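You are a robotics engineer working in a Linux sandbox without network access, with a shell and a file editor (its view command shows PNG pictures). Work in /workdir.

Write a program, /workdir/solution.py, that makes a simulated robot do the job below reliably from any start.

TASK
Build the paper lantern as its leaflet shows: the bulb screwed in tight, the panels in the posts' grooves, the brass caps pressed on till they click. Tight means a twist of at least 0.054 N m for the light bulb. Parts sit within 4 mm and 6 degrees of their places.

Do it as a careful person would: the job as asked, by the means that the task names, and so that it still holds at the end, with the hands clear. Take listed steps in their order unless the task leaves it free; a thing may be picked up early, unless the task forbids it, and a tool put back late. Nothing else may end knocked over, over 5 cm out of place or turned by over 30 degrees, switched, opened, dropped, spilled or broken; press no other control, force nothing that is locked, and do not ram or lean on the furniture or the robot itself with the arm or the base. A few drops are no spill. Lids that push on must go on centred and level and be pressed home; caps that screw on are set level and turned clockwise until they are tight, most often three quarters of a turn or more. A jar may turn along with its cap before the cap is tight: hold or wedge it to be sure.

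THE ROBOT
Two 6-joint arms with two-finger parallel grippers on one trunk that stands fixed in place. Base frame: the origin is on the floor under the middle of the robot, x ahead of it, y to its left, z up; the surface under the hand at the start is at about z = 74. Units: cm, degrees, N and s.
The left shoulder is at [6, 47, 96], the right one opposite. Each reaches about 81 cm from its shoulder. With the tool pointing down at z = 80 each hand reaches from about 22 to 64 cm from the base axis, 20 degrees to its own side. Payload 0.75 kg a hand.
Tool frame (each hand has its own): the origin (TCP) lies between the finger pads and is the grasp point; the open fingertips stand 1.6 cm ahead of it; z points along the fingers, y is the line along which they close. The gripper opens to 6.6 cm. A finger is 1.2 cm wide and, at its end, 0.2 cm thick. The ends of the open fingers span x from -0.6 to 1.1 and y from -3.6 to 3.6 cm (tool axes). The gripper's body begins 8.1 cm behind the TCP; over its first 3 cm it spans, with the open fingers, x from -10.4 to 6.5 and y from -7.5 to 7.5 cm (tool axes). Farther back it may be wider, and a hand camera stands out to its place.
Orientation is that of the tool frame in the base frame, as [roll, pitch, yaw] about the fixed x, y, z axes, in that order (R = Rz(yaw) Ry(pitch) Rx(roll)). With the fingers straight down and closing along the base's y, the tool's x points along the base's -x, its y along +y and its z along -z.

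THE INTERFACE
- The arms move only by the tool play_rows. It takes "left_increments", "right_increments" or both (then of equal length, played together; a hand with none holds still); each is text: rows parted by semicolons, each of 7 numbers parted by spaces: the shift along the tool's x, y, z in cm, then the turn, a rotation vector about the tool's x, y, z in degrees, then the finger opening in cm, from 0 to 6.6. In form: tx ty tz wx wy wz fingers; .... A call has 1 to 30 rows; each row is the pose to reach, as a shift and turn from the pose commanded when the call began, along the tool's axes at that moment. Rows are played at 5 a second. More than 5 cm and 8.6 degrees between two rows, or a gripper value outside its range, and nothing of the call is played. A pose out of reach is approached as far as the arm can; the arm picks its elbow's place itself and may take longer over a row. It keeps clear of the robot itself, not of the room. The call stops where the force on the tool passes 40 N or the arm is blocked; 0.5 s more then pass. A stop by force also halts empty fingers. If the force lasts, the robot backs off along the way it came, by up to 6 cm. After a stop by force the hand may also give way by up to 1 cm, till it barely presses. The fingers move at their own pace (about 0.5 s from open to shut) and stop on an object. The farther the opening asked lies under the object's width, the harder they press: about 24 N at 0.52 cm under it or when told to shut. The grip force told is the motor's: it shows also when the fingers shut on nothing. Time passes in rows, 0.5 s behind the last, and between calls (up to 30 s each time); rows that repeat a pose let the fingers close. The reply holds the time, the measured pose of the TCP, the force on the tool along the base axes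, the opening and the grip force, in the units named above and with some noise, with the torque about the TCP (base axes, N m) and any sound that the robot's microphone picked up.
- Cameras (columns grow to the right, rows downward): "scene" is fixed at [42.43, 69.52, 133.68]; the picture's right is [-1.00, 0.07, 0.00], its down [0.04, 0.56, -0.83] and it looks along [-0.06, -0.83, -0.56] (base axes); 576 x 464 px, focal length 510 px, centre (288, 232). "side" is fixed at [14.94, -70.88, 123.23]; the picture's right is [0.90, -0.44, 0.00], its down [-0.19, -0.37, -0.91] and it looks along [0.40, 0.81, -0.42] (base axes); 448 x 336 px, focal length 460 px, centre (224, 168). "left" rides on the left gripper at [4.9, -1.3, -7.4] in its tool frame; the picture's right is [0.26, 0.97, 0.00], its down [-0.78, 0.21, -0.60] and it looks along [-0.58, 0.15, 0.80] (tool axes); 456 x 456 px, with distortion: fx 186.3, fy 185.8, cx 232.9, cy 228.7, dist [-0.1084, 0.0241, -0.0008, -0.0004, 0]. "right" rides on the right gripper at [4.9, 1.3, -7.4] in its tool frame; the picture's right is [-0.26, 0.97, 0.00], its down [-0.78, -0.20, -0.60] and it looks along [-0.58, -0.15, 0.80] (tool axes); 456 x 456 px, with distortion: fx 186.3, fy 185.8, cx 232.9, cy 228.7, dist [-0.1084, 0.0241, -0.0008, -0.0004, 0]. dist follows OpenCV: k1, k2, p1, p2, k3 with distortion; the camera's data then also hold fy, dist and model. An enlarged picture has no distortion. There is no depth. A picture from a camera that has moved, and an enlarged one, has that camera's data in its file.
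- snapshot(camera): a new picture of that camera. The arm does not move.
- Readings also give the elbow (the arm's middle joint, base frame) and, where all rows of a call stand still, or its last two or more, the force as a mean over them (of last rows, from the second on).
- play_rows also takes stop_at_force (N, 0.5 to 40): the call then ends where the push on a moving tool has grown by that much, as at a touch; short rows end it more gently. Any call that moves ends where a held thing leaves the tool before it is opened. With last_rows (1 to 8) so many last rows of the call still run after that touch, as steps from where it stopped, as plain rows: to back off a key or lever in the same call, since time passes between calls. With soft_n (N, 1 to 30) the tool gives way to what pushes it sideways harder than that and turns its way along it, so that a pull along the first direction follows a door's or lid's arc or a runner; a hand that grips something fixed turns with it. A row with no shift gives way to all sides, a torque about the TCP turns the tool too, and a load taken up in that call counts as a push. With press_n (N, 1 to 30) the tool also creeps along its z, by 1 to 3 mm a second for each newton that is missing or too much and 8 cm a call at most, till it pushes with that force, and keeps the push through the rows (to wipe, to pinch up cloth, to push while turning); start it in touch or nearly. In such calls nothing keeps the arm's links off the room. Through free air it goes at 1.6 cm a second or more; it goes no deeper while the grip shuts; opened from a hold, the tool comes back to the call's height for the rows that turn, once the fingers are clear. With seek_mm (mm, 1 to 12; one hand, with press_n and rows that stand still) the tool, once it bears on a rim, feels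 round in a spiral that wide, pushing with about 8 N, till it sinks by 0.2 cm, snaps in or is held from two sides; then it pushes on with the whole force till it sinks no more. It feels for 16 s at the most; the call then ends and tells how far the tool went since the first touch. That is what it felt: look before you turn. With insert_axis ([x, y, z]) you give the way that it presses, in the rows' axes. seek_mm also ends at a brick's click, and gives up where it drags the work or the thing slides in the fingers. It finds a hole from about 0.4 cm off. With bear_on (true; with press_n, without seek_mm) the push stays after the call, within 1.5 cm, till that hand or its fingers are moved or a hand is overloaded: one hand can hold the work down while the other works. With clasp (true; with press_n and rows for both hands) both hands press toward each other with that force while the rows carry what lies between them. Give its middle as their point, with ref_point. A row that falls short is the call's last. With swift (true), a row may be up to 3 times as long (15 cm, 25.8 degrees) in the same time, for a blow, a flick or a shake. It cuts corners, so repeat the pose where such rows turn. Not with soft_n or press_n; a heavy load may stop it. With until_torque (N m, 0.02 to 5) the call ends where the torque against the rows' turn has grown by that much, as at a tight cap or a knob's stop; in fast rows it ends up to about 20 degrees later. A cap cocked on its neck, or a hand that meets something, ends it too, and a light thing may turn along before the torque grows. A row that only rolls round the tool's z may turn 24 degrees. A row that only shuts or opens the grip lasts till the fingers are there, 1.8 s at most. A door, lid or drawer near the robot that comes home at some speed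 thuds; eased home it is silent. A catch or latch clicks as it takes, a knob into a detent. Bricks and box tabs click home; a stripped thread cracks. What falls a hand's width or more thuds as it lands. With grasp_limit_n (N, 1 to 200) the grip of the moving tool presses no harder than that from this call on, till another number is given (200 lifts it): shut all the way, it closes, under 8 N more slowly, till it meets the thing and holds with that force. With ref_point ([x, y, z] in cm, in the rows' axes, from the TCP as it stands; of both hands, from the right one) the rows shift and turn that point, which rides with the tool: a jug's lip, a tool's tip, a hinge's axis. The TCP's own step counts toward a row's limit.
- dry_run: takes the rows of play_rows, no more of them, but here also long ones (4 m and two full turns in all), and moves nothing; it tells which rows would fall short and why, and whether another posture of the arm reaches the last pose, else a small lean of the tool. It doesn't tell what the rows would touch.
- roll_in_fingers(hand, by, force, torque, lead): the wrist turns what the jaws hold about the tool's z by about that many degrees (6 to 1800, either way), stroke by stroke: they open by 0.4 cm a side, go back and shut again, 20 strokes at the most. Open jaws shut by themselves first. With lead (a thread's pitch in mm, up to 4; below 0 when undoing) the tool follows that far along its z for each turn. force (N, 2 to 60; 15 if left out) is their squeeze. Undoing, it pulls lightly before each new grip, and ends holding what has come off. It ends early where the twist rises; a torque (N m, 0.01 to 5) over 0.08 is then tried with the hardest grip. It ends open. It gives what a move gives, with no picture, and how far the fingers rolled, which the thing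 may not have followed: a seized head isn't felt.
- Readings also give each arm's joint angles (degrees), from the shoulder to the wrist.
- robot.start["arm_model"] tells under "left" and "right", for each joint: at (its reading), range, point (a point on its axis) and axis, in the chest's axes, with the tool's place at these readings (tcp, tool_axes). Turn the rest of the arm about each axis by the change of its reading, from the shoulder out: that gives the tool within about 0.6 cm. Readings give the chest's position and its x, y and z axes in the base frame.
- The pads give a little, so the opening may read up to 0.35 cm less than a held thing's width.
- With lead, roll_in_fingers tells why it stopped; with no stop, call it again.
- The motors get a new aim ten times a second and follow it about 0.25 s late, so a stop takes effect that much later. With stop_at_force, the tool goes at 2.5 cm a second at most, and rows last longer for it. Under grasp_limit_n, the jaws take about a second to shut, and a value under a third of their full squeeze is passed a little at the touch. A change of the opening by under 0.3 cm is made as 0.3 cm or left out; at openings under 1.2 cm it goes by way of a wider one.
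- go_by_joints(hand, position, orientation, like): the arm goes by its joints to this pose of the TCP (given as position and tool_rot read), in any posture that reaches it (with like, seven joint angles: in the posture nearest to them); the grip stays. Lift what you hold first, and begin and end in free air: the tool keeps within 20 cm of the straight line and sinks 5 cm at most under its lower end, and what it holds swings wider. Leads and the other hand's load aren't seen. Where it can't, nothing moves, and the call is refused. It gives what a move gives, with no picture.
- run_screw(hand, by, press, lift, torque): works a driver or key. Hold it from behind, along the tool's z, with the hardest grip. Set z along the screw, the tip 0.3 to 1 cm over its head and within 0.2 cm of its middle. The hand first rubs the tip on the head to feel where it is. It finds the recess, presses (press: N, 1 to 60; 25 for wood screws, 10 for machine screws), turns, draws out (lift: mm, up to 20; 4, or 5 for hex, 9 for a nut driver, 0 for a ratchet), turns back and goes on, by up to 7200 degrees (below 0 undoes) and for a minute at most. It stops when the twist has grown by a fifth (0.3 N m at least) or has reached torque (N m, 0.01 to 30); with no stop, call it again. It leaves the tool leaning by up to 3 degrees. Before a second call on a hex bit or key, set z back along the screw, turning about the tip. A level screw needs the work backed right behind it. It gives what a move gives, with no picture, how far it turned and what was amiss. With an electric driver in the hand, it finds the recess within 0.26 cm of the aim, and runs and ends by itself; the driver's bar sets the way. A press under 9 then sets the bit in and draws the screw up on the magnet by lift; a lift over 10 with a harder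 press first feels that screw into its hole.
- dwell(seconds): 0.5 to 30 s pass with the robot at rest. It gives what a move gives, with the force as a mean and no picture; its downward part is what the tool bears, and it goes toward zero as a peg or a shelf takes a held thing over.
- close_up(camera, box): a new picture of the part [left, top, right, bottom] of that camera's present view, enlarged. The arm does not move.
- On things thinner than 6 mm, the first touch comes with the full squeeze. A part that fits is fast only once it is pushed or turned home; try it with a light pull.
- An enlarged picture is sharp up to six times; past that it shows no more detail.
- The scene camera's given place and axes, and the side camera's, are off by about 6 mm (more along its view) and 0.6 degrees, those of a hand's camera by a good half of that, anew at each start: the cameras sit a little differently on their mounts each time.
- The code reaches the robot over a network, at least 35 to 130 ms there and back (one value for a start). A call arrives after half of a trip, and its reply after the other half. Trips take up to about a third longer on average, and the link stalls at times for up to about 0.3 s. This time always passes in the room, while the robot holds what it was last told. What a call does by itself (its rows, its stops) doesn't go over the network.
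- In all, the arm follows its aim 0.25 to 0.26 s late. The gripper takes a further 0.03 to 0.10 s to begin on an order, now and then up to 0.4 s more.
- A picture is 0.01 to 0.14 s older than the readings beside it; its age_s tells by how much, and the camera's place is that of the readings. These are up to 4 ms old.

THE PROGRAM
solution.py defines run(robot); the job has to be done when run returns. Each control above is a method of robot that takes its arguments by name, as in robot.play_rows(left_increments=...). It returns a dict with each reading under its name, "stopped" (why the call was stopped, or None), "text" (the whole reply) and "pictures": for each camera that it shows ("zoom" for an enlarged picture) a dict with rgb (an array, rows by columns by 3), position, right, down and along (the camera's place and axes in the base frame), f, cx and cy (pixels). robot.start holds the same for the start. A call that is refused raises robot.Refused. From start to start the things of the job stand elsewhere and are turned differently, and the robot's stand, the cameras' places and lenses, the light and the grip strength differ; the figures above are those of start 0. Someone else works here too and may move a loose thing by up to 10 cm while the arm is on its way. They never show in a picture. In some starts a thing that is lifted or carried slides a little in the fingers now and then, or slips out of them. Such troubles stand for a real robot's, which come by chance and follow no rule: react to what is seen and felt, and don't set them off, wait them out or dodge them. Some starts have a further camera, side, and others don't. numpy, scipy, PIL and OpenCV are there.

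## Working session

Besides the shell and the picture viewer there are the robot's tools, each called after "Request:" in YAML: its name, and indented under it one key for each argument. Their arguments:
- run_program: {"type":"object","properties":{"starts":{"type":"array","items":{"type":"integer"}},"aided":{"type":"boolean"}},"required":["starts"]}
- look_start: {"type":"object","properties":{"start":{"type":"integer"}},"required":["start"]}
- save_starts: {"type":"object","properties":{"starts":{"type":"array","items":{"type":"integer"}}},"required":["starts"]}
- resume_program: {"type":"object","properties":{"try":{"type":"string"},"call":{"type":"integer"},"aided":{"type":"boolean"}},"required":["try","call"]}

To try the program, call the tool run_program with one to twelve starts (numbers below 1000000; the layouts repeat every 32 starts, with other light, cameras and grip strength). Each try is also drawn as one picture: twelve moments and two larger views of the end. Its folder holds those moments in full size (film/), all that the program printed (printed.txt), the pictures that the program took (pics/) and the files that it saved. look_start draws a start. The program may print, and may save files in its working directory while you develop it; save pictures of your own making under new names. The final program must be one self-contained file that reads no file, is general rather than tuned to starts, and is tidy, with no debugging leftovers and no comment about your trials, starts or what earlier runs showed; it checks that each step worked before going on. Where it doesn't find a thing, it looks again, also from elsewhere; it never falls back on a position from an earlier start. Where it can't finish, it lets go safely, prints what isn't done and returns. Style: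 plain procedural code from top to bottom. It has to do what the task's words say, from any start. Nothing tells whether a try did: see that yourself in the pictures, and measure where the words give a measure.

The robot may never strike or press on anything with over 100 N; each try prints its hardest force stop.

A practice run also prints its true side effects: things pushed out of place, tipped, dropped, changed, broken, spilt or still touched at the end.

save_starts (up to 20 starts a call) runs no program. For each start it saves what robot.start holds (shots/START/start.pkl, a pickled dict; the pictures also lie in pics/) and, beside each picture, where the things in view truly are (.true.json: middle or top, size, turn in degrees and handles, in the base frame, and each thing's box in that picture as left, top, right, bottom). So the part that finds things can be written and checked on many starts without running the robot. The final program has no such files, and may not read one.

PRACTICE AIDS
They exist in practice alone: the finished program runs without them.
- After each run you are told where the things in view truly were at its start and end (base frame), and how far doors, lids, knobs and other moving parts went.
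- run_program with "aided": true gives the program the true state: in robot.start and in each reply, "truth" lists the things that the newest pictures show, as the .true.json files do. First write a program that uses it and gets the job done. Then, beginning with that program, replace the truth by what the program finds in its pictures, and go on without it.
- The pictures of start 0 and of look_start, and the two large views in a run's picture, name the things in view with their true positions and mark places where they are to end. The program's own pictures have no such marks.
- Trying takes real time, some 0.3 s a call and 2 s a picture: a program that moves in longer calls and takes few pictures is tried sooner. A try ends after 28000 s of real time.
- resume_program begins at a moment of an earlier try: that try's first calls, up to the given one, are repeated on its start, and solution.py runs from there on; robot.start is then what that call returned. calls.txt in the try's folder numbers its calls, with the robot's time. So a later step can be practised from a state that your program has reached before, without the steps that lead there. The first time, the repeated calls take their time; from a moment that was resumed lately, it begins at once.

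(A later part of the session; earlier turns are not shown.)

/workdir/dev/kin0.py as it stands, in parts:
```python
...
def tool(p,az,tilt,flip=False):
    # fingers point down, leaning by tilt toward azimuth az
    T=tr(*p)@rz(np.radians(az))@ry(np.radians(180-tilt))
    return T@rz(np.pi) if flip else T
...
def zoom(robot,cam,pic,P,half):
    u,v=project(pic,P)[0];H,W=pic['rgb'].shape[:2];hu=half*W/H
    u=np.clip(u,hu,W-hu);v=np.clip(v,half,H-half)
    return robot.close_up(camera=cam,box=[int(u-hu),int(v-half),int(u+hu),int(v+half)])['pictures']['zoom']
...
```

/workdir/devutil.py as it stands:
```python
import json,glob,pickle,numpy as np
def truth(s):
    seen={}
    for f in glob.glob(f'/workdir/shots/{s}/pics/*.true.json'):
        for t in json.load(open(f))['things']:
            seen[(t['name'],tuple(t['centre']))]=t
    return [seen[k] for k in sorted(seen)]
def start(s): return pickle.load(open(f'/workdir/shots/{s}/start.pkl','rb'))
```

View /tmp/m.png

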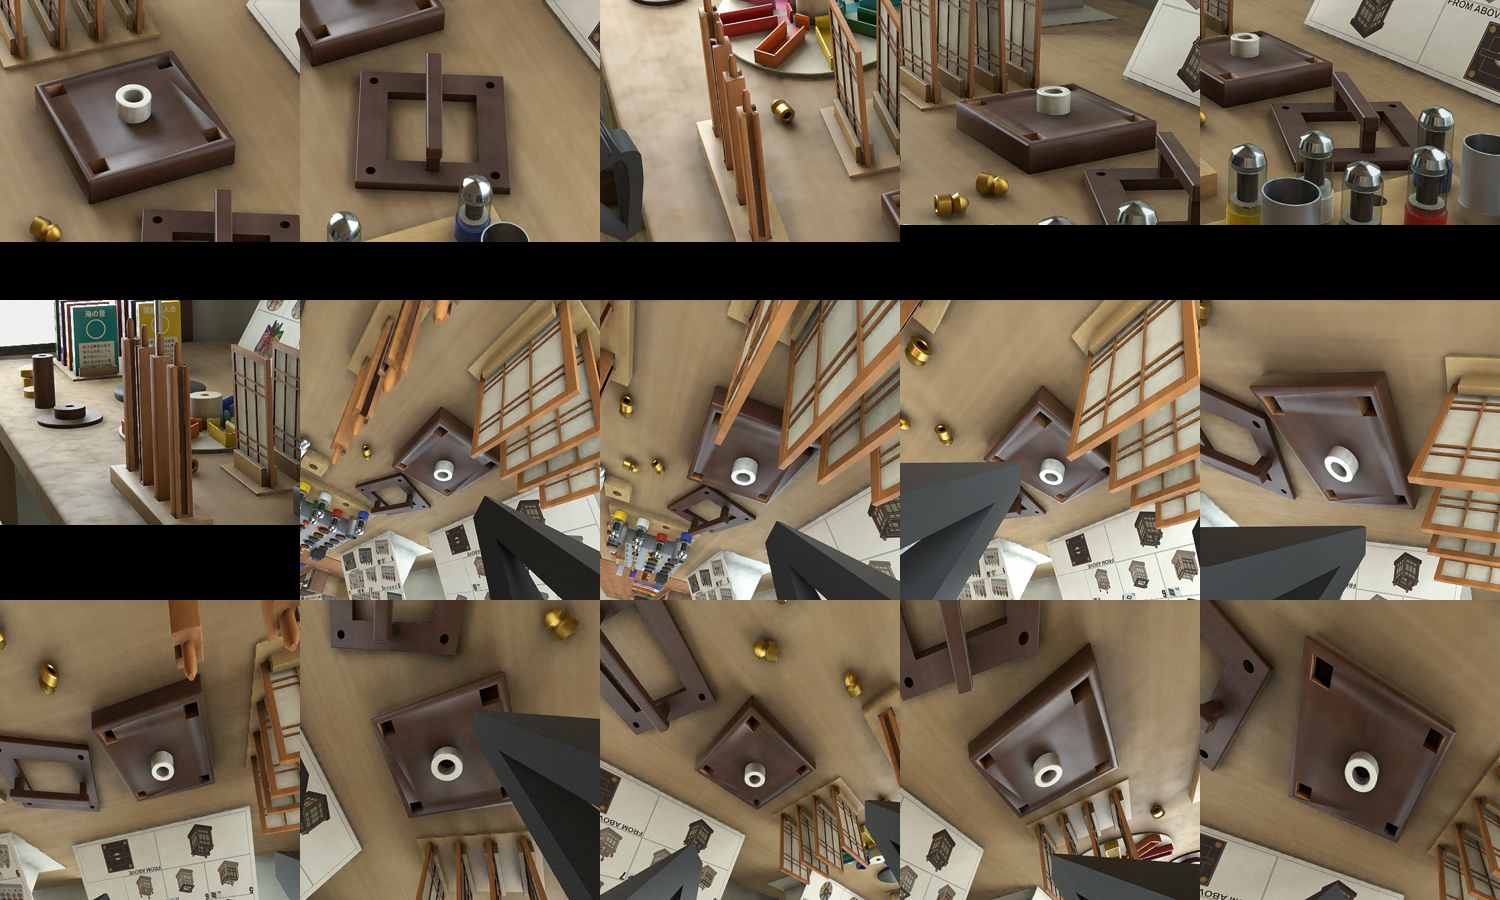

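```bash
mkdir -p /workdir/src && cd /workdir/src && cat > a_geometry.py <<'EOF'
"""Builds the paper lantern: bulb, posts, panels, top frame, caps.

Lengths are in cm and angles in radians unless a name says otherwise. Poses are 4 x 4 matrices;
a twist is a shift followed by a rotation vector.
"""
import itertools

import cv2
import numpy as np
from scipy.spatial import cKDTree

DEG = np.pi / 180
TABLE = 74.0
HANDS = ("left", "right")
X, Y, Z = np.eye(3)


# ---------------------------------------------------------------- poses

def shift(x, y, z):
    pose = np.eye(4)
    pose[:3, 3] = x, y, z
    return pose


def turn_x(angle):
    c, s = np.cos(angle), np.sin(angle)
    return np.array([[1, 0, 0, 0], [0, c, -s, 0], [0, s, c, 0], [0, 0, 0, 1.0]])


def turn_y(angle):
    c, s = np.cos(angle), np.sin(angle)
    return np.array([[c, 0, s, 0], [0, 1, 0, 0], [-s, 0, c, 0], [0, 0, 0, 1.0]])


def turn_z(angle):
    c, s = np.cos(angle), np.sin(angle)
    return np.array([[c, -s, 0, 0], [s, c, 0, 0], [0, 0, 1, 0], [0, 0, 0, 1.0]])


def inverse(pose):
    result = np.eye(4)
    result[:3, :3] = pose[:3, :3].T
    result[:3, 3] = -pose[:3, :3].T @ pose[:3, 3]
    return result


def apply(pose, points):
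    return np.asarray(points, float) @ pose[:3, :3].T + pose[:3, 3]


def from_twist(twist):
    pose = np.eye(4)
    pose[:3, :3] = cv2.Rodrigues(np.array(twist[3:], float))[0]
    pose[:3, 3] = twist[:3]
    return pose


def to_twist(pose):
    rot = pose[:3, :3]
    axis = np.array([rot[2, 1] - rot[1, 2], rot[0, 2] - rot[2, 0], rot[1, 0] - rot[0, 1]]) / 2
    sine, cosine = np.linalg.norm(axis), (np.trace(rot) - 1) / 2
    if sine < 1e-3 and cosine < 0:
        return np.r_[pose[:3, 3], cv2.Rodrigues(rot)[0].ravel()]
    return np.r_[pose[:3, 3], axis * np.arctan2(sine, cosine) / max(sine, 1e-12)]


def adjoint(pose):
    """Carries a twist from the pose's own axes to its parent's."""
    x, y, z = pose[:3, 3]
    result = np.zeros((6, 6))
    result[:3, :3] = result[3:, 3:] = pose[:3, :3]
    result[:3, 3:] = np.array([[0, -z, y], [z, 0, -x], [-y, x, 0]]) @ pose[:3, :3]
    return result


def unit(vectors):
    return vectors / np.maximum(np.linalg.norm(vectors, axis=-1, keepdims=True), 1e-12)


def wrap(angle, period=2 * np.pi):
    return (angle + period / 2) % period - period / 2


def heading(vector):
    return np.arctan2(vector[1], vector[0])


def flat_pose(x, y, yaw, z=TABLE):
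    return shift(x, y, z) @ turn_z(yaw)


def tool_pose(point, azimuth, lean):
    """Fingers down, leaning their tips toward the azimuth, the hand camera on the low side."""
    return shift(*point) @ turn_z(azimuth) @ turn_y(np.pi - lean)


# ---------------------------------------------------------------- the arms

SHOULDER = {"left": np.array([6.0, 47.0, 96.0]), "right": np.array([6.0, -47.0, 96.0])}
JOINT_SIGN = {"left": np.array([-1, 1, 1, -1, 1, -1]), "right": np.ones(6)}
JOINT_RANGE = DEG * np.array([[-175, -104, 2, -175, -105, -175], [175, 70, 178, 175, 126, 175]])
ELBOW, FOREARM, HAND_LENGTH = np.array([5.955, 0, 30.0]), 30.0, 19.975


def link_poses(hand, q):
    """The frames of the six joints, then that of the tool."""
    waist = shift(*SHOULDER[hand]) @ turn_z(q[0])
    upper = waist @ turn_y(q[1])
    elbow = upper @ shift(*ELBOW) @ turn_y(q[2])
    fore = elbow @ shift(0, 0, FOREARM) @ turn_z(q[3])
    wrist = fore @ turn_y(q[4])
    roll = wrist @ turn_z(q[5])
    return waist, upper, elbow, fore, wrist, roll, roll @ shift(0, 0, HAND_LENGTH)


def forward(hand, q):
    return link_poses(hand, q)[6]


def joint_twists(links):
    """Columns: the twist of each joint in the base frame."""
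    axes = np.array([link[:3, k] for link, k in zip(links, (2, 1, 1, 2, 1, 2))])
    points = np.array([link[:3, 3] for link in links[:6]])
    return np.c_[np.cross(points, axes), axes].T


def postures(hand, pose):
    """The joint angles that reach a pose with the elbow up, one set for each side of the wrist."""
    wrist = pose[:3, 3] - HAND_LENGTH * pose[:3, 2] - SHOULDER[hand]
    upper, crook = np.linalg.norm(ELBOW), np.arctan2(ELBOW[0], ELBOW[2])
    cosine = (wrist @ wrist - upper ** 2 - FOREARM ** 2) / (2 * upper * FOREARM)
    if abs(cosine) > 1:
        return []
    bend = np.arccos(cosine)
    q0 = heading(wrist)
    q1 = (np.arctan2(np.hypot(wrist[0], wrist[1]), wrist[2]) - crook
          - np.arctan2(FOREARM * np.sin(bend), upper + FOREARM * cosine))
    q2 = bend + crook
    rot = (turn_z(q0) @ turn_y(q1 + q2))[:3, :3].T @ pose[:3, :3]
    q3, q4 = np.arctan2(rot[1, 2], rot[0, 2]), np.arccos(np.clip(rot[2, 2], -1, 1))
    q5 = np.arctan2(rot[2, 1], -rot[2, 0])
    return [np.array([q0, q1, q2, q3, q4, q5]), wrap(np.array([q0, q1, q2, q3 + np.pi, -q4, q5 + np.pi]))]


def nearest_posture(hand, pose, near):
    options = [near + wrap(q - near) for q in postures(hand, pose)]
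    return min(options, key=lambda q: np.abs(q - near).sum(), default=None)
EOF
cat > /workdir/dev/shapes0.py <<'EOF'
def box_lines(low, high, faces="xXyYzZ"):
    lines = []
    corner = np.array([low, high], float)
    for along in range(3):
        a, b = (along + 1) % 3, (along + 2) % 3
        for i, j in itertools.product((0, 1), repeat=2):
            start, end = corner[0].copy(), corner[1].copy()
            start[a] = end[a] = corner[i, a]
            start[b] = end[b] = corner[j, b]
            lines.append((start, end, np.eye(3)[a] * (2 * i - 1), np.eye(3)[b] * (2 * j - 1)))
    return lines

def outline(points, normal, closed=True):
    points = np.array(points, float)
    ends = np.roll(points, -1, 0)
    return [(p, e, normal, normal) for p, e in zip(points, ends)][:None if closed else -1]

def square(x, y, z, half):
    return outline([(x + a * half, y + b * half, z) for a, b in ((1, 1), (-1, 1), (-1, -1), (1, -1))], Z)

def ring(x, y, z, radius, normal=Z):
    angles = np.arange(20) * np.pi / 10
    radius *= 1.008
    return outline([(x + radius * np.cos(a), y + radius * np.sin(a), z) for a in angles], normal)
CORNERS = ((1, 1), (-1, 1), (-1, -1), (1, -1))
def mk(lines, boxes=(), profile=None):
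    return dict(lines=np.array(lines, float).reshape(-1,4,3), boxes=np.array(boxes, float).reshape(-1,2,3), profile=None if profile is None else np.array(profile,float))
DIM=dict(base=dict(half=7.0,halft=6.97,h=2.6,ho=2.55,c=5.4,a=0.87,ro=1.6,ri=0.85,top=4.8,z0=0.03),
 frame=dict(half=6.7,t=0.8,c=5.4,r=0.48,o=4.0,bl=5.7,bw=0.6,b0=3.6,top=4.6),
 post=dict(h=0.8,L=15.8,gw=0.33,gd=0.4,pr=0.38,pc=17.2,pt=0.15,top=17.6),
 panel=dict(w=4.9,t=0.25,H=13.4,rim=0.6,rz=0.6),
 cap=dict(r0=0.75,z1=0.08,r1=0.85,z2=1.3,r3=0.5,z3=1.55,r4=0.75,z4=1.95,r5=0.5,z5=2.4,top=2.7),
 bulb=dict(r0=0.4,z1=0.3,r1=0.7,z2=1.7,r3=1.15,r4=1.2,z4=2.3,r5=1.45,z5=3.5,r6=1.75,z6=5.2,r7=1.5,z7=6.4,r8=0.8,z8=7.1,top=7.3))
def make(kind,d):
    globals().update({'_':0});g=type('o',(),d)
    if kind=='base':
        L=[l for l in box_lines((-g.half,-g.half,g.z0),(g.half,g.half,g.ho)) if min(l[0][2],l[1][2])<1]
        L+=square(0,0,g.ho,g.halft)
        for a,b in CORNERS: L+=square(a*g.c,b*g.c,g.h,g.a)
        L+=ring(0,0,g.top,g.ri)
        return mk(L,[((-6.8,-6.8,0.1),(6.8,6.8,2.3))],[(g.ro,g.h),(g.ro,g.top-0.05),(0.9,g.top-0.05)])
    if kind=='frame':
        L=box_lines((-g.half,-g.half,0),(g.half,g.half,g.t))+square(0,0,g.t,g.o)+box_lines((-g.bl,-g.bw,g.b0),(g.bl,g.bw,g.top))
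        for a,b in CORNERS: L+=ring(a*g.c,b*g.c,g.t,g.r)
        return mk(L,[((-g.bl,-g.bw,g.b0),(g.bl,g.bw,g.top))])
    if kind=='post':
        L=[l for l in box_lines((-g.h,-g.h,0),(g.h,g.h,g.L))]
        for s in(1,-1):
            L+=[((g.h,s*g.gw,0),(g.h,s*g.gw,g.L),X,X),((s*g.gw,g.h,0),(s*g.gw,g.h,g.L),Y,Y)]
        e=g.h-g.gd
        L+=outline([(g.h,g.gw,g.L),(e,g.gw,g.L),(e,-g.gw,g.L),(g.h,-g.gw,g.L)],Z,False)+outline([(g.gw,g.h,g.L),(g.gw,e,g.L),(-g.gw,e,g.L),(-g.gw,g.h,g.L)],Z,False)
        return mk(L,[((-g.h,-g.h,0),(g.h,g.h,g.L))],[(g.pr,g.L),(g.pr,g.pc),(g.pt,g.top),(0,g.top)])
    if kind=='panel':
        L=box_lines((-g.w,-g.t,0),(g.w,g.t,g.H));w=g.w-g.rim
        for s in(1,-1): L+=outline([(w,s*g.t,g.rz),(-w,s*g.t,g.rz),(-w,s*g.t,g.H-g.rz),(w,s*g.t,g.H-g.rz)],s*Y)
        return mk(L,[((-g.w,-g.t,0),(g.w,g.t,g.H))])
    if kind=='cap':
        return mk([],[],[(0,0),(g.r0,0),(g.r1,g.z1),(g.r1,g.z2),(g.r3,g.z3),(g.r4,g.z4),(g.r5,g.z5),(0.05,g.top),(0,g.top)])
    if kind=='bulb':
        return mk([],[],[(0,0),(g.r0,0),(g.r1,g.z1),(g.r1,g.z2),(g.r3,g.z2),(g.r4,g.z4),(g.r5,g.z5),(g.r6,g.z6),(g.r7,g.z7),(g.r8,g.z8),(0,g.top)])
EOF
cat > c_edges.py <<'EOF'


# ---------------------------------------------------------------- matching a shape to the edges in a picture

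BINS = 8


def to_pixels(view, points):
    """Pixels of points that are given in the camera's axes."""
    flat = points[..., :2] / np.maximum(points[..., 2:], 0.5)
    if view["dist"] is not None:
        squared = np.minimum((flat ** 2).sum(-1, keepdims=True), 5.0)
        flat = flat * (1 + view["dist"][0] * squared + view["dist"][1] * squared ** 2)
    return flat * view["focal"] + view["centre"]


def inside_picture(view, points, border=3):
    pixels = to_pixels(view, points)
    return (points[..., 2] > 1.5) & ((pixels > border) & (pixels < view["size"] - 1 - border)).all(-1)


def find_edges(view):
    """Adds the picture's edge points, and for each direction the distance to the nearest of them."""
    root = np.sqrt(view["rgb"].astype(np.float32) + 6)
    grey = root.mean(2)
    layers = [cv2.GaussianBlur(grey, (0, 0), 0.8),
              cv2.GaussianBlur(root[..., 0] - root[..., 1], (0, 0), 1.3) * 1.3,
              cv2.GaussianBlur(root[..., 1] - root[..., 2], (0, 0), 1.3) * 0.7]
    gx = np.array([cv2.Scharr(layer, -1, 1, 0) / 32 for layer in layers])
    gy = np.array([cv2.Scharr(layer, -1, 0, 1) / 32 for layer in layers])
    xx, yy, xy = (gx * gx).sum(0), (gy * gy).sum(0), (gx * gy).sum(0)
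    strength = np.sqrt((xx + yy + np.hypot(xx - yy, 2 * xy)) / 2)
    angle = np.arctan2(2 * xy, xx - yy) / 2
    rows, columns = np.indices(grey.shape, np.float32)
    ahead, behind = (cv2.remap(strength, columns + s * np.cos(angle), rows + s * np.sin(angle), cv2.INTER_LINEAR,
                               borderMode=cv2.BORDER_REPLICATE) for s in (1, -1))
    around = cv2.dilate(strength, np.ones((7, 7), np.uint8))
    floor = max(0.07, 2.6 * np.percentile(strength[::3, ::3], 35))
    ridge = (strength >= ahead) & (strength > behind) & (strength > floor) & (strength > 0.25 * around)
    _, labels, stats, _ = cv2.connectedComponentsWithStats(ridge.astype(np.uint8))
    ridge &= stats[labels, cv2.CC_STAT_AREA] >= 7
    offset = ((ahead - behind)[ridge] / (2 * (2 * strength - ahead - behind)[ridge] + 1e-6))
    across = angle[ridge]
    view["edge points"] = np.c_[columns[ridge] + offset * np.cos(across), rows[ridge] + offset * np.sin(across)]
    view["edge strength"] = strength[ridge]
    view["edge tree"] = cKDTree(np.c_[view["edge points"], 2.5 * np.cos(2 * across), 2.5 * np.sin(2 * across)])
    view["edge angle"] = across
    view["distance"] = np.array([
        cv2.distanceTransform((~(ridge & (np.abs(wrap(angle - k * np.pi / BINS, np.pi)) < 19 * DEG))).astype(np.uint8),
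                              cv2.DIST_L2, 3) for k in range(BINS)])


def turned_lines(profile, eye):
    """The outline of a body of revolution about z, as seen from the eye."""
    step = np.diff(profile, axis=0)
    normal = unit(np.c_[step[:, 1], -step[:, 0]])
    reach, bearing = np.hypot(eye[0], eye[1]) + 1e-9, heading(eye)
    level = normal[:, 0] * profile[:-1, 0] - normal[:, 1] * (eye[2] - profile[:-1, 1])
    cosine = level / np.where(np.abs(normal[:, 0]) < 1e-6, 1e-9, normal[:, 0] * reach)
    lines, seen = [], []
    for side in (1, -1):
        angle = bearing + side * np.arccos(np.clip(cosine, -1, 1))
        ends = [np.c_[p[:, 0] * np.cos(angle), p[:, 0] * np.sin(angle), p[:, 1]] for p in (profile[:-1], profile[1:])]
        lines.append(np.stack(ends, 1))
        seen.append(np.abs(cosine) < 1)
    angles = np.arange(25) * np.pi / 12
    middle = angles[:-1] + np.pi / 24
    facing = normal[:, :1] * reach * np.cos(middle - bearing) > level[:, None]
    for k in range(1, len(profile) - 1):
        radius = profile[k, 0] * 1.005
        circle = np.c_[radius * np.cos(angles), radius * np.sin(angles), np.full(25, profile[k, 1])]
        lines.append(np.stack([circle[:-1], circle[1:]], 1))
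        convex = normal[k - 1, 0] * normal[k, 1] > normal[k - 1, 1] * normal[k, 0]
        crease = normal[k - 1] @ normal[k] < 0.5
        seen.append(convex & ((facing[k - 1] != facing[k]) | (crease & facing[k])))
    return np.concatenate(lines), np.concatenate(seen)


def shape_lines(shape, eye):
    """All lines of a shape, and which of them face the eye."""
    lines = shape["lines"]
    sight = unit(eye - lines[:, 0])
    seen = np.maximum((sight * lines[:, 2]).sum(1), (sight * lines[:, 3]).sum(1)) > 0.04
    if shape["profile"] is None:
        return lines[:, :2], seen
    more, more_seen = turned_lines(shape["profile"], eye)
    return np.concatenate([lines[:, :2], more]), np.r_[seen, more_seen]


def blocked(points, eye, boxes):
    """Which points lie behind or in one of the boxes (low and high corners), seen from the eye."""
    if len(boxes) == 0 or len(points) == 0:
        return np.zeros(len(points), bool)
    ray = eye - points
    ray = np.where(np.abs(ray) < 1e-9, 1e-9, ray)[:, None]
    low, high = (boxes[:, 0] - points[:, None]) / ray, (boxes[:, 1] - points[:, None]) / ray
    enter, leave = np.minimum(low, high).max(2), np.maximum(low, high).min(2)
    return ((enter < leave) & (leave > 0) & (enter < 1)).any(1)


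def edge_samples(view, shape, pose, screens):
    """Points on the lines of a shape (its pose in the camera's axes) that should show in the picture.

    Screens are the things that may stand in front: each a pose in the shape's axes and its boxes.
    """
    eye = inverse(pose)[:3, 3]
    lines, seen = shape_lines(shape, eye)
    index = np.flatnonzero(seen)
    ends = to_pixels(view, apply(pose, lines[index]))
    length = np.linalg.norm(ends[:, 1] - ends[:, 0], axis=1)
    counts = np.clip(np.round(length / 4), length > 1.2, 400).astype(int)
    line = np.repeat(index, counts)
    part = (np.arange(len(line)) - np.repeat(np.cumsum(counts) - counts, counts) + 0.5) / np.repeat(counts, counts)
    points = lines[line, 0] + part[:, None] * (lines[line, 1] - lines[line, 0])
    keep = inside_picture(view, apply(pose, points))
    points, line = points[keep], line[keep]
    keep = ~blocked(points, eye, shape["boxes"] + np.array([[0.06], [-0.06]]))
    if shape["profile"] is not None:
        radius, height = shape["profile"].T
        probes = points[:, None] + unit(eye - points)[:, None] * np.geomspace(0.15, 12, 24)[:, None]
        limit = np.interp(probes[..., 2], height, radius, left=0, right=0)
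        keep &= ~(np.hypot(probes[..., 0], probes[..., 1]) < limit - 0.05).any(1)
    for screen, boxes in screens:
        back = inverse(screen)
        keep &= ~blocked(apply(back, points), apply(back, eye), boxes)
    points, line = points[keep], line[keep]
    return points, unit(lines[line, 1] - lines[line, 0]), line


def sample_motion(view, pose, points, tangents):
    """The samples' pixels, the direction across their lines, and how the pixels move with a twist of the shape."""
    seen = apply(pose, points)
    pixels = to_pixels(view, seen)
    slope = np.stack([to_pixels(view, seen + 1e-3 * pose[:3, k]) - pixels for k in range(3)], 2) * 1e3
    along = unit((slope @ tangents[:, :, None])[..., 0])
    motion = np.concatenate([slope, np.cross(points[:, None], slope)], 2)
    return pixels, np.c_[-along[:, 1], along[:, 0]], motion


def edge_gaps(view, pixels, normals, places):
    """For each row of places (the samples' pixels under one guess), the distances to edges that run the same way."""
    bins = np.round(np.arctan2(normals[:, 1], normals[:, 0]) * BINS / np.pi).astype(int) % BINS
    width, height = view["size"]
    columns, rows = (places[..., 0] + 0.5).astype(np.int32), (places[..., 1] + 0.5).astype(np.int32)
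    outside = (columns < 0) | (columns >= width) | (rows < 0) | (rows >= height)
    index = (bins * height + np.clip(rows, 0, height - 1)) * width + np.clip(columns, 0, width - 1)
    return np.where(outside, 50, view["distance"].ravel()[index])


def search_twists(view, pixels, normals, motion, spread, count=4):
    """The few twists, within the spread (a covariance), that lay the samples best on the edges."""
    rng = np.random.default_rng(0)
    pick = np.linspace(0, len(pixels) - 1, min(len(pixels), 140)).astype(int)
    pixels, normals, motion = pixels[pick], normals[pick], motion[pick]
    root = np.linalg.cholesky(spread)
    _, sizes, modes = np.linalg.svd((normals[:, None] @ motion)[:, 0] @ root, full_matrices=False)
    sizes = sizes / np.sqrt(len(pick)) + 1e-6
    basis = root @ modes.T
    moves = (motion @ basis).reshape(-1, 6).T.astype(np.float32)
    scale = 1.5
    while np.prod(np.maximum(1, 3.5 * sizes / scale)) > 3000:
        scale *= 1.15
    guesses = rng.normal(size=(3000, 6)) * np.where(sizes > 0.4 * scale, 1.3, 0.3)
    guesses[0] = 0
    while True:
        places = pixels + (guesses.astype(np.float32) @ moves).reshape(len(guesses), -1, 2)
        gaps = np.minimum(edge_gaps(view, pixels, normals, places) / (1.5 * scale), 1)
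        order = np.argsort(gaps.mean(1) + 0.005 * (guesses ** 2).sum(1))[:600]
        best = []
        while len(order) and len(best) < (count if scale < 1.6 else 30):
            best.append(guesses[order[0]])
            order = order[np.linalg.norm((guesses[order] - best[-1]) * sizes, axis=1) > max(scale, 2.0)]
        if scale < 1.6:
            return [basis @ guess for guess in best]
        noise = rng.normal(size=(len(best), 1500 // len(best), 6)) * np.minimum(0.6, 0.45 * scale / sizes)
        noise[:, 0] = 0
        guesses = (np.array(best)[:, None] + noise).reshape(-1, 6)
        scale = max(1.5, scale * 0.62)


def settle_on_edges(view, pose, twist, samples, spread):
    """Refines a twist of the pose. Gives it with the edges' information about it and each sample's misfit."""
    points, tangents, line = samples
    weight_of_prior = np.linalg.inv(spread)
    pixels_per_cm = view["focal"][0] / np.median(apply(pose, points)[:, 2])
    bias = 0.25 ** 2 + (0.012 * pixels_per_cm) ** 2
    variance = 0.5 ** 2 + bias * np.maximum(np.bincount(line)[line], 6) / 2
    for gate in (4.0, 3.0, 2.2, 1.8, 1.6, 1.6):
        gate *= max(1, pixels_per_cm / 50)
        pixels, normals, motion = sample_motion(view, pose @ from_twist(twist), points, tangents)
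        across = np.arctan2(normals[:, 1], normals[:, 0])
        match = view["edge tree"].query(np.c_[pixels, 2.5 * np.cos(2 * across), 2.5 * np.sin(2 * across)])[1]
        gap = view["edge points"][match] - pixels
        misfit = (gap * normals).sum(1)
        alike = (np.abs(wrap(view["edge angle"][match] - across, np.pi)) < 28 * DEG) & (np.hypot(*gap.T) < gate + 1)
        agree = alike * np.maximum(1 - (misfit / gate) ** 2, 0) ** 2
        rows = (normals[:, None] @ motion)[:, 0]
        weights = agree / variance
        information = rows.T @ (rows * weights[:, None])
        twist = twist + np.linalg.solve(information + weight_of_prior,
                                        rows.T @ (weights * misfit) - weight_of_prior @ twist)
    return twist, information, agree, match


def match_shape(view, shape, pose, spread, screens=()):
    """Finds a shape near its expected pose in the camera's axes. Gives None where too little of it is in view."""
    if "distance" not in view:
        find_edges(view)
    samples = edge_samples(view, shape, pose, screens)
    if len(samples[0]) < 16 or len(view["edge points"]) < 16:
        return None
    fits = []
    for twist in search_twists(view, *sample_motion(view, pose, *samples[:2]), spread):
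        twist, _, agree, _ = settle_on_edges(view, pose, twist, samples, spread)
        fits.append((agree.mean() - 0.005 * twist @ np.linalg.solve(spread, twist), twist))
    twist = max(fits, key=lambda fit: fit[0])[1]
    back = inverse(from_twist(twist))
    samples = edge_samples(view, shape, pose @ from_twist(twist), [(back @ s, boxes) for s, boxes in screens])
    if len(samples[0]) < 16:
        return None
    twist, information, agree, match = settle_on_edges(view, pose, twist, samples, spread)
    return {"twist": twist, "information": information, "quality": agree.mean(), "count": len(agree),
            "surprise": twist @ np.linalg.solve(spread, twist), "samples": samples, "agree": agree, "match": match}
EOF
cat > /workdir/dev/v0.py <<'EOF'
import sys,pickle,time
exec(open('/workdir/src/a_geometry.py').read());exec(open('/workdir/dev/shapes0.py').read());exec(open('/workdir/src/c_edges.py').read())
from PIL import Image
import json,glob
np.set_printoptions(precision=3,suppress=True,linewidth=200)
def mkview(p):
    T=np.eye(4);T[:3,:3]=np.c_[p['right'],p['down'],p['along']];u,_,vt=np.linalg.svd(T[:3,:3]);T[:3,:3]=u@vt;T[:3,3]=p['position']
    return dict(rgb=p['rgb'],focal=np.array([p['f'],p.get('fy',p['f'])]),centre=np.array([p['cx'],p['cy']])-0.5,dist=p.get('dist'),size=np.array(p['rgb'].shape[1::-1]),T=T)
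def loadpic(f):
    p=json.load(open(f[:-4]+'.json'));p['rgb']=np.array(Image.open(f).convert('RGB'));return p
def truepose(t):
    n=t['name'];x,y,z=t['centre'];a=t['yaw']*DEG
    if 'cap' in n or 'bulb' in n: return shift(x,y,z)@turn_z(a)@turn_y(t['tilt']*DEG)@shift(0,0,-t['size'][2]/2)
    return flat_pose(x,y,a,z-t['size'][2]/2)
def draw(view,items,scale=1):
    im=cv2.resize(view['rgb'],None,fx=scale,fy=scale,interpolation=cv2.INTER_CUBIC)
    for pose,fit in items:
        px=(to_pixels(view,apply(pose,fit['samples'][0]))+0.5)*scale-0.5
        for p,a in zip(px,fit['agree']): cv2.circle(im,tuple(np.round(p*8).astype(int)),6,(0,255,0) if a>0.4 else (255,0,0),-1,cv2.LINE_AA,3)
    return im
def grid(ims,cols,out='/tmp/m.png',size=None):
    if size: ims=[cv2.resize(i,None,fx=size/max(i.shape[:2]),fy=size/max(i.shape[:2]),interpolation=cv2.INTER_AREA) for i in ims]
    h=max(i.shape[0] for i in ims);w=max(i.shape[1] for i in ims);W=np.zeros((h*((len(ims)+cols-1)//cols),w*cols,3),np.uint8)
    for k,i in enumerate(ims): W[k//cols*h:k//cols*h+i.shape[0],k%cols*w:k%cols*w+i.shape[1]]=i
    Image.fromarray(W).save(out)
def relspread(pose,cam_t,cam_r,obj_t=0.05,obj_r=0.01):
    A=adjoint(inverse(pose));return A@np.diag([cam_t**2]*3+[cam_r**2]*3)@A.T+np.diag([obj_t**2]*3+[obj_r**2]*3)
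EOF
cd /workdir; cat > dev/t1.py <<'EOF'
exec(open('/workdir/dev/v0.py').read())
tru,recs=pickle.load(open('runs/007_start1/cal.pkl','rb'))
ims=[]
for i,kind,name in [(0,'base','lantern base'),(1,'frame','lantern top frame'),(3,'base','lantern base'),(30,'base','lantern base'),(50,'base','lantern base'),(60,'base','lantern base')]:
    v=mkview(recs[i][1]);T=truepose([t for t in tru if t['name']==name][0]);pose=inverse(v['T'])@T
    fixed=recs[i][0] in('scene','side');t0=time.time()
    f=match_shape(v,make(kind,DIM[kind]),pose,relspread(pose,0.7 if fixed else 1,(0.6 if fixed else 2.5)*DEG))
    print(i,f['quality'],f['count'],f['surprise'],f['twist'],time.time()-t0)
    ims.append(draw(v,[(pose@from_twist(f['twist']),f)]))
grid(ims,3)
EOF
python3 dev/t1.py
```

```text
0 0.5781864963085735 611 2.6871650728376384 [ 1.335 -1.248  0.41  -0.014 -0.01  -0.005] 0.26070523262023926
1 0.5441936167467636 718 2.0623147244056814 [-0.355 -1.648  0.335 -0.015  0.01   0.004] 0.18490219116210938
3 0.5583497961130212 405 2.08243800012659 [-0.43  -0.248 -0.254  0.005  0.016  0.003] 0.1142728328704834
30 0.6226051697763038 452 0.8089487907159836 [ 0.85   0.985  0.776  0.022 -0.006 -0.006] 0.14668846130371094
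50 0.5664756647718991 404 2.7909841889160565 [ 0.506 -0.938  0.4   -0.049  0.023  0.019] 0.13864636421203613
60 0.6914569250568163 389 1.709322407184475 [-0.018 -0.244  0.251  0.002  0.029 -0.012] 0.1378176212310791
```

View /tmp/m.png

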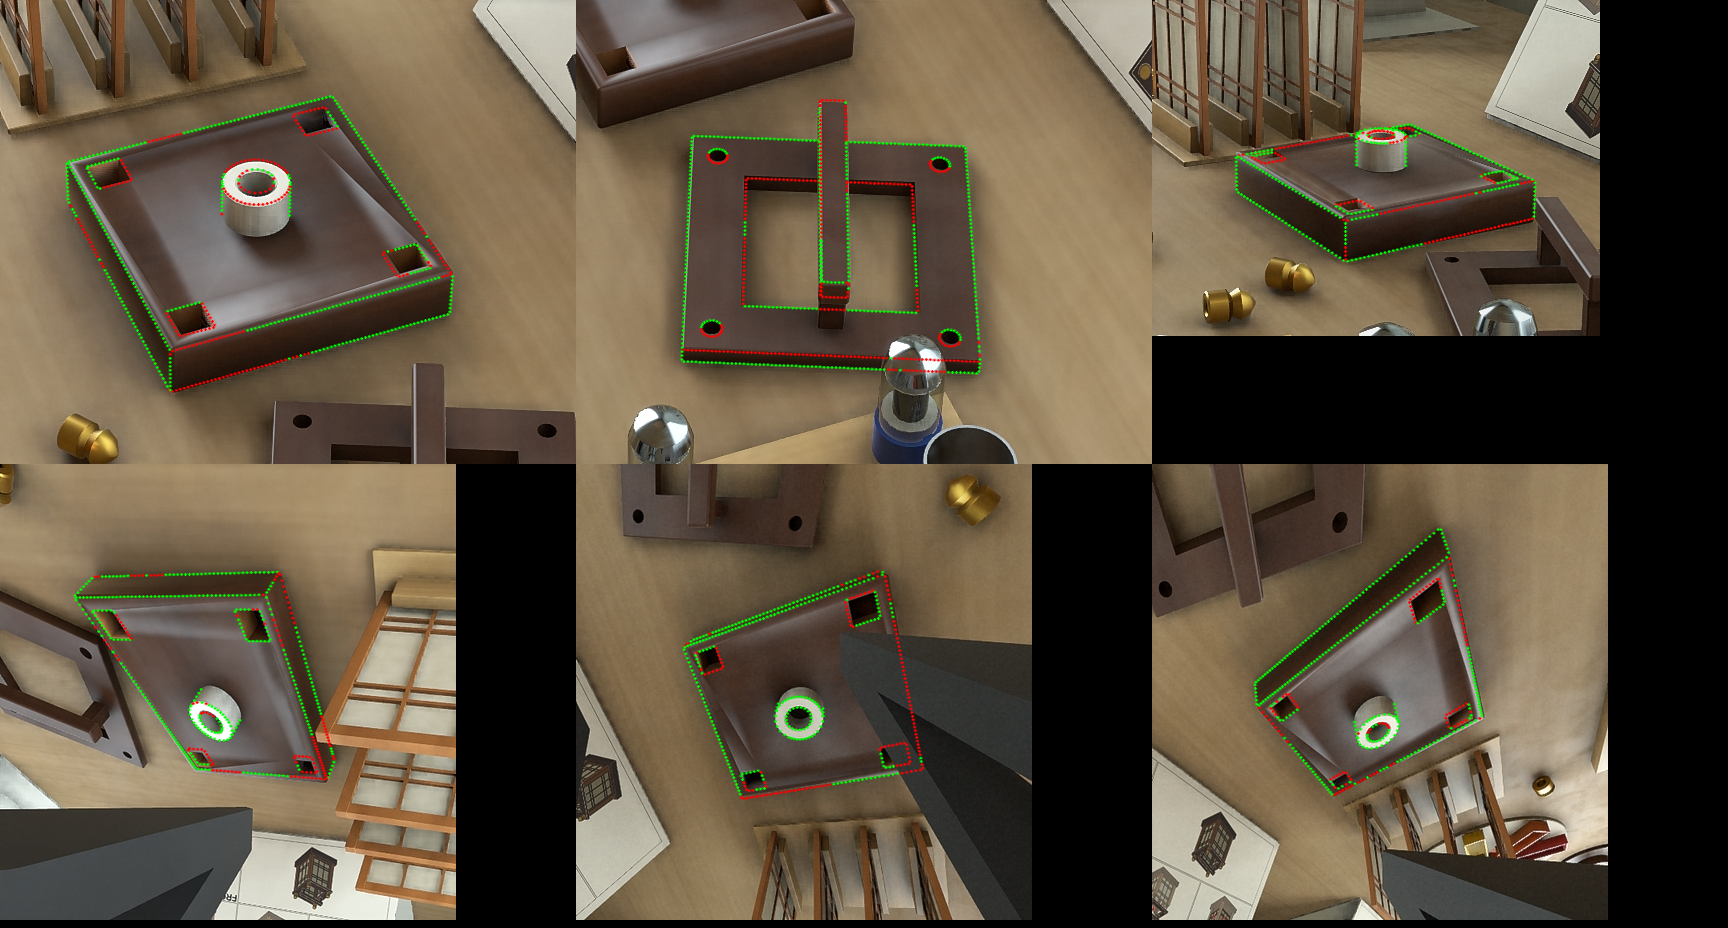

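```bash
cd /workdir; cat > dev/dims.py <<'EOF'
exec(open('/workdir/dev/v0.py').read())
def fitdims(kind,items,fixed,iters=8,gates=(5,4,3,3,2,2,1.5,1.5),minq=0.4,oneach=None):
    # items: list of [view,pose,spread]
    d=dict(DIM[kind]);keys=[k for k in d if k not in fixed];good=[]
    for v,pose,sp in items:
        f=match_shape(v,make(kind,d),pose,sp)
        if f and f['quality']>minq: good.append([v,pose@from_twist(f['twist']),sp])
        for k in('distance',): v.pop(k,None)
    print(kind,len(good),'of',len(items))
    for it in range(iters):
        sh=make(kind,d);shs=[make(kind,dict(d,**{k:d[k]+1e-3})) for k in keys]
        H=np.eye(len(keys))/0.3**2;g=np.zeros(len(keys));back=[];qs=[]
        for item in good:
            v,pose,sp=item
            pts,tan,line=edge_samples(v,sh,pose,())
            if len(pts)<16: back.append(None);continue
            px,n,mo=sample_motion(v,pose,pts,tan);ac=np.arctan2(n[:,1],n[:,0])
            m=v['edge tree'].query(np.c_[px,2.5*np.cos(2*ac),2.5*np.sin(2*ac)])[1];gap=v['edge points'][m]-px;r=(gap*n).sum(1)
            gate=gates[min(it,len(gates)-1)]*max(1,v['focal'][0]/np.median(apply(pose,pts)[:,2])/30)
            w=(np.abs(wrap(v['edge angle'][m]-ac,np.pi))<0.45)*(np.hypot(*gap.T)<gate+1)*np.maximum(1-(r/gate)**2,0)**2
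            qs.append(w.mean())
            eye=inverse(pose)[:3,3];L0=shape_lines(sh,eye)[0][line];fr=(np.linalg.norm(pts-L0[:,0],axis=1)/np.linalg.norm(L0[:,1]-L0[:,0],axis=1))[:,None]
            A=(n[:,None]@mo)[:,0];B=[]
            for s2 in shs:
                L=shape_lines(s2,eye)[0][line];B.append(((L[:,0]+fr*(L[:,1]-L[:,0])-pts)*1e3*A[:,:3]).sum(1))
            B=np.array(B).T;w=w/gate**2*2
            Haa=A.T@(A*w[:,None])+np.linalg.inv(sp)*oneach if oneach else A.T@(A*w[:,None])+np.linalg.inv(sp)
            Hab=A.T@(B*w[:,None]);ga=A.T@(w*r);K=np.linalg.solve(Haa,np.c_[Hab,ga])
            H+=B.T@(B*w[:,None])-Hab.T@K[:,:-1];g+=B.T@(w*r)-Hab.T@K[:,-1];back.append(K)
            item[3:]=[dict(samples=(pts,tan,line),agree=w*gate**2/2)]
        st=np.linalg.solve(H,g)
        for k,s in zip(keys,st): d[k]+=s
        for item,K in zip(good,back):
            if K is not None: item[1]=item[1]@from_twist(K[:,-1]-K[:,:-1]@st)
    print({k:round(float(x),3) for k,x in d.items()},'q',np.mean(qs).round(2),'sd',np.sqrt(np.diag(np.linalg.inv(H))).round(3));DIM[kind]=d
    return good
NAME=dict(base='lantern base',frame='lantern top frame',post='lantern post',panel='paper panel',cap='brass post cap',bulb='light bulb')
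def items_for(kind,pics,tru,minscale=12):
    out=[]
    for p in pics:
        v=mkview(p);fixed=p['rgb'].shape[0]!=456
        for t in tru:
            if t['name']!=NAME[kind]: continue
            pose=inverse(v['T'])@truepose(t);c=apply(pose,[0,0,t['size'][2]/2*(1.9 if kind=='post' and not fixed else 1)])
            if inside_picture(v,c,-60 if kind in('base','panel') else 15) and v['focal'][0]/c[2]>minscale: out.append([v,pose,relspread(pose,0.7 if fixed else 0.8,(0.6 if fixed else 2)*DEG,0.05,0.03)])
    return out
from devutil import truth
def zooms(run): return [loadpic(f) for f in sorted(glob.glob(f'/workdir/runs/{run}/pics/*zoom.png'))]
EOF
cat > dev/t2.py <<'EOF'
import sys;sys.path.insert(0,'/workdir')
exec(open('/workdir/dev/dims.py').read())
for kind,fixed in (('base',['half']),('frame',['half'])):
    items=[]
    for s in(0,1,3):
        tru,recs=pickle.load(open(f'runs/007_start{s}/cal.pkl','rb'))
        items+=items_for(kind,[r[1] for r in recs],tru,15 if kind=='base' else 14)
    items=items[::2] if kind=='base' else items
    items+=items_for(kind,zooms('002_start5'),truth(5))+items_for(kind,zooms('006_start0')[:4],truth(0))
    good=fitdims(kind,items,fixed,iters=12)
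    del items,good
EOF
time python3 dev/t2.py
```

```text
base 9 of 9Traceback (most recent call last):
  File "/workdir/dev/t2.py", line 10, in <module>
    good=fitdims(kind,items,fixed,iters=12)
  File "<string>", line 14, in fitdims
ValueError: too many values to unpack (expected 3)

real	0m2.497s
user	0m3.367s
sys	0m0.393s
```

```bash
cd /workdir; sed -i 's/v,pose,sp=item$/v,pose,sp=item[:3]/' dev/dims.py; sed -i 's/15 if kind==.base. else 14/11/' dev/t2.py; time python3 dev/t2.py
```

```text
base 58 of 58
{'half': 7.0, 'halft': 7.003, 'h': 2.711, 'ho': 2.577, 'c': 5.446, 'a': 0.819, 'ro': 1.621, 'ri': 0.886, 'top': 4.71, 'z0': -0.027} q 0.69 sd [0.002 0.092 0.092 0.002 0.001 0.002 0.003 0.092 0.093]
frame 46 of 46
{'half': 6.7, 't': 0.941, 'c': 5.438, 'r': 0.399, 'o': 4.115, 'bl': 5.745, 'bw': 0.615, 'b0': 3.213, 'top': 4.602} q 0.79 sd [0.004 0.002 0.002 0.002 0.005 0.002 0.006 0.006]
real	0m22.117s
user	0m33.222s
sys	0m0.990s
```

```bash
cd /workdir; python3 - <<'EOF'
s=open('src/c_edges.py').read()
s=s.replace('''    root = np.sqrt(view["rgb"].astype(np.float32) + 6)
    grey = root.mean(2)
    layers = [cv2.GaussianBlur(grey, (0, 0), 0.8),
              cv2.GaussianBlur(root[..., 0] - root[..., 1], (0, 0), 1.3) * 1.3,
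              cv2.GaussianBlur(root[..., 1] - root[..., 2], (0, 0), 1.3) * 0.7]
''','''    light = (view["rgb"].astype(np.float32) + 6) ** GAMMA
    grey = light.mean(2)
    layers = [cv2.GaussianBlur(grey, (0, 0), 0.8),
              cv2.GaussianBlur(light[..., 0] - light[..., 1], (0, 0), 1.3) * 1.3,
              cv2.GaussianBlur(light[..., 1] - light[..., 2], (0, 0), 1.3) * 0.7]
''')
s=s.replace('''    around = cv2.dilate(strength, np.ones((7, 7), np.uint8))
    floor = max(0.07, 2.6 * np.percentile(strength[::3, ::3], 35))
    ridge = (strength >= ahead) & (strength > behind) & (strength > floor) & (strength > 0.25 * around)
''','''    contrast = strength / (2 * GAMMA * cv2.GaussianBlur(grey, (0, 0), 1.2) ** (1 - 0.5 / GAMMA))
    around = cv2.dilate(contrast, np.ones((7, 7), np.uint8))
    floor = max(0.07, 2.6 * np.percentile(contrast[::3, ::3], 35))
    ridge = (strength >= ahead) & (strength > behind) & (contrast > floor) & (contrast > 0.25 * around)
''')
s=s.replace('''    view["edge strength"] = strength[ridge]
''','''    view["edge rise"] = np.sign(gx[0][ridge] * np.cos(across) + gy[0][ridge] * np.sin(across))
''')
s=s.replace('BINS = 8\n','BINS = 8\nGAMMA = 2.2\n')
open('src/c_edges.py','w').write(s)
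s=open('dev/dims.py').read()
s=s.replace("keys=[k for k in d if k not in fixed];good=[]","d.setdefault('bias',0.);keys=[k for k in d if k not in fixed];good=[]")
s=s.replace("r=(gap*n).sum(1)\n","r=(gap*n).sum(1);sg=v['edge rise'][m]*np.sign(np.cos(v['edge angle'][m]-ac));r=r-d['bias']*sg\n")
s=s.replace("B=np.array(B).T;","B=np.array(B).T\n            if 'bias' in keys: B[:,keys.index('bias')]=sg\n            ")
open('dev/dims.py','w').write(s)
EOF
cat > dev/t2.py <<'EOF'
import sys;sys.path.insert(0,'/workdir')
exec(open('/workdir/dev/dims.py').read())
GAMMA=float(sys.argv[1])
DIM['base'].update(h=2.8,ho=2.67,a=0.84);DIM['frame'].update(t=0.95,r=0.42,o=4.1,b0=3.3)
for kind,fixed in (('base',['half','h']),('frame',['half'])):
    items=[]
    for s in(0,1,3):
        tru,recs=pickle.load(open(f'runs/007_start{s}/cal.pkl','rb'))
        items+=items_for(kind,[r[1] for r in recs],tru,11)
    items=items[::2] if kind=='base' else items
    items+=items_for(kind,zooms('002_start5'),truth(5))+items_for(kind,zooms('006_start0')[:4],truth(0))
    good=fitdims(kind,items,fixed,iters=10)
    del items,good
EOF
for g in 1.0 1.6 2.2; do echo $g; python3 dev/t2.py $g | cut -c1-250; done
```

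```text
1.0
base 58 of 58
{'half': 7.0, 'halft': 7.002, 'h': 2.8, 'ho': 2.722, 'c': 5.438, 'a': 0.832, 'ro': 1.595, 'ri': 0.92, 'top': 4.771, 'z0': 0.038, 'bias': -0.298} q 0.73 sd [0.002 0.003 0.002 0.001 0.002 0.003 0.004 0.005 0.013]
frame 46 of 46
{'half': 6.7, 't': 0.984, 'c': 5.439, 'r': 0.419, 'o': 4.123, 'bl': 5.742, 'bw': 0.609, 'b0': 3.21, 'top': 4.635, 'bias': -0.152} q 0.82 sd [0.004 0.002 0.002 0.002 0.005 0.001 0.006 0.006 0.012]
1.6
base 58 of 58
{'half': 7.0, 'halft': 7.003, 'h': 2.8, 'ho': 2.715, 'c': 5.437, 'a': 0.835, 'ro': 1.593, 'ri': 0.927, 'top': 4.77, 'z0': 0.034, 'bias': -0.239} q 0.72 sd [0.002 0.003 0.002 0.001 0.002 0.003 0.004 0.005 0.013]
frame 46 of 46
{'half': 6.7, 't': 0.992, 'c': 5.442, 'r': 0.423, 'o': 4.126, 'bl': 5.744, 'bw': 0.609, 'b0': 3.215, 'top': 4.642, 'bias': -0.103} q 0.82 sd [0.004 0.002 0.002 0.002 0.005 0.001 0.006 0.006 0.012]
2.2
base 58 of 58
{'half': 7.0, 'halft': 7.001, 'h': 2.8, 'ho': 2.711, 'c': 5.436, 'a': 0.838, 'ro': 1.588, 'ri': 0.937, 'top': 4.776, 'z0': 0.035, 'bias': -0.211} q 0.72 sd [0.002 0.003 0.002 0.001 0.002 0.003 0.004 0.005 0.013]
frame 46 of 46
{'half': 6.7, 't': 0.999, 'c': 5.443, 'r': 0.426, 'o': 4.127, 'bl': 5.743, 'bw': 0.61, 'b0': 3.219, 'top': 4.649, 'bias': -0.069} q 0.82 sd [0.004 0.002 0.002 0.002 0.005 0.001 0.006 0.006 0.012]
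```

```bash
cd /workdir; sed -i 's/GAMMA = 2.2/GAMMA = 2.0/' src/c_edges.py; cat >> dev/shapes0.py <<'EOF'
DIM['base'].update(h=2.8,ho=2.71,c=5.44,a=0.84,ro=1.59,ri=0.935,top=4.78,z0=0.035,halft=7.0)
DIM['frame'].update(t=1.0,c=5.44,r=0.425,o=4.125,bl=5.74,bw=0.61,b0=3.22,top=4.63)
EOF
cat > dev/t3.py <<'EOF'
import sys;sys.path.insert(0,'/workdir')
exec(open('/workdir/dev/dims.py').read())
ims=[]
for kind,fixed,ms in (('post',['h','top','bias'],22),('panel',['H','bias'],19),('cap',['r1','top','bias'],20),('bulb',['top','bias'],14)):
    items=[]
    for s in(0,1,3):
        tru,recs=pickle.load(open(f'runs/007_start{s}/cal.pkl','rb'))
        items+=items_for(kind,[r[1] for r in recs],tru,ms)
    items=items_for(kind,zooms('005_start0')+zooms('006_start0')[:6],truth(0),ms)+items_for(kind,zooms('002_start5'),truth(5),ms)+items[:40]
    good=fitdims(kind,items,fixed,iters=12,minq=0.25 if kind!='panel' else 0.4)
    good=[g for g in good if len(g)>3]
    good.sort(key=lambda g:-g[0]['focal'][0]/np.linalg.norm(g[1][:3,3]))
    ims+=[draw(g[0],[(g[1],g[3])])[:456,:456] for g in good[:3]]
grid(ims,4)
EOF
python3 dev/t3.py | cut -c1-330
```

```text
post 47 of 47
{'h': 0.8, 'L': 15.468, 'gw': 0.304, 'gd': 0.395, 'pr': 0.355, 'pc': 17.094, 'pt': 0.164, 'top': 17.6, 'bias': 0.0} q 0.69 sd [0.009 0.001 0.003 0.002 0.014 0.002]
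panel 52 of 52
{'w': 4.77, 't': 0.249, 'H': 13.4, 'rim': 0.603, 'rz': 0.682, 'bias': 0.0} q 0.73 sd [0.023 0.001 0.004 0.004]
cap 10 of 10
{'r0': 0.779, 'z1': 0.138, 'r1': 0.85, 'z2': 1.138, 'r3': 0.495, 'z3': 1.418, 'r4': 0.818, 'z4': 1.885, 'r5': 0.598, 'z5': 2.348, 'top': 2.7, 'bias': 0.0} q 0.58 sd [0.009 0.031 0.011 0.012 0.013 0.007 0.007 0.014 0.017]
bulb 16 of 26
{'r0': 0.448, 'z1': 0.35, 'r1': 0.829, 'z2': 1.662, 'r3': 1.15, 'r4': 1.194, 'z4': 2.369, 'r5': 1.462, 'z5': 2.946, 'r6': 1.716, 'z6': 5.004, 'r7': 1.533, 'z7': 6.223, 'r8': 0.783, 'z8': 7.064, 'top': 7.3, 'bias': 0.0} q 0.33 sd [0.068 0.054 0.023 0.033 0.019 0.032 0.093 0.026 0.096 0.013 0.087 0.021 0.048 0.037 0.039]
```

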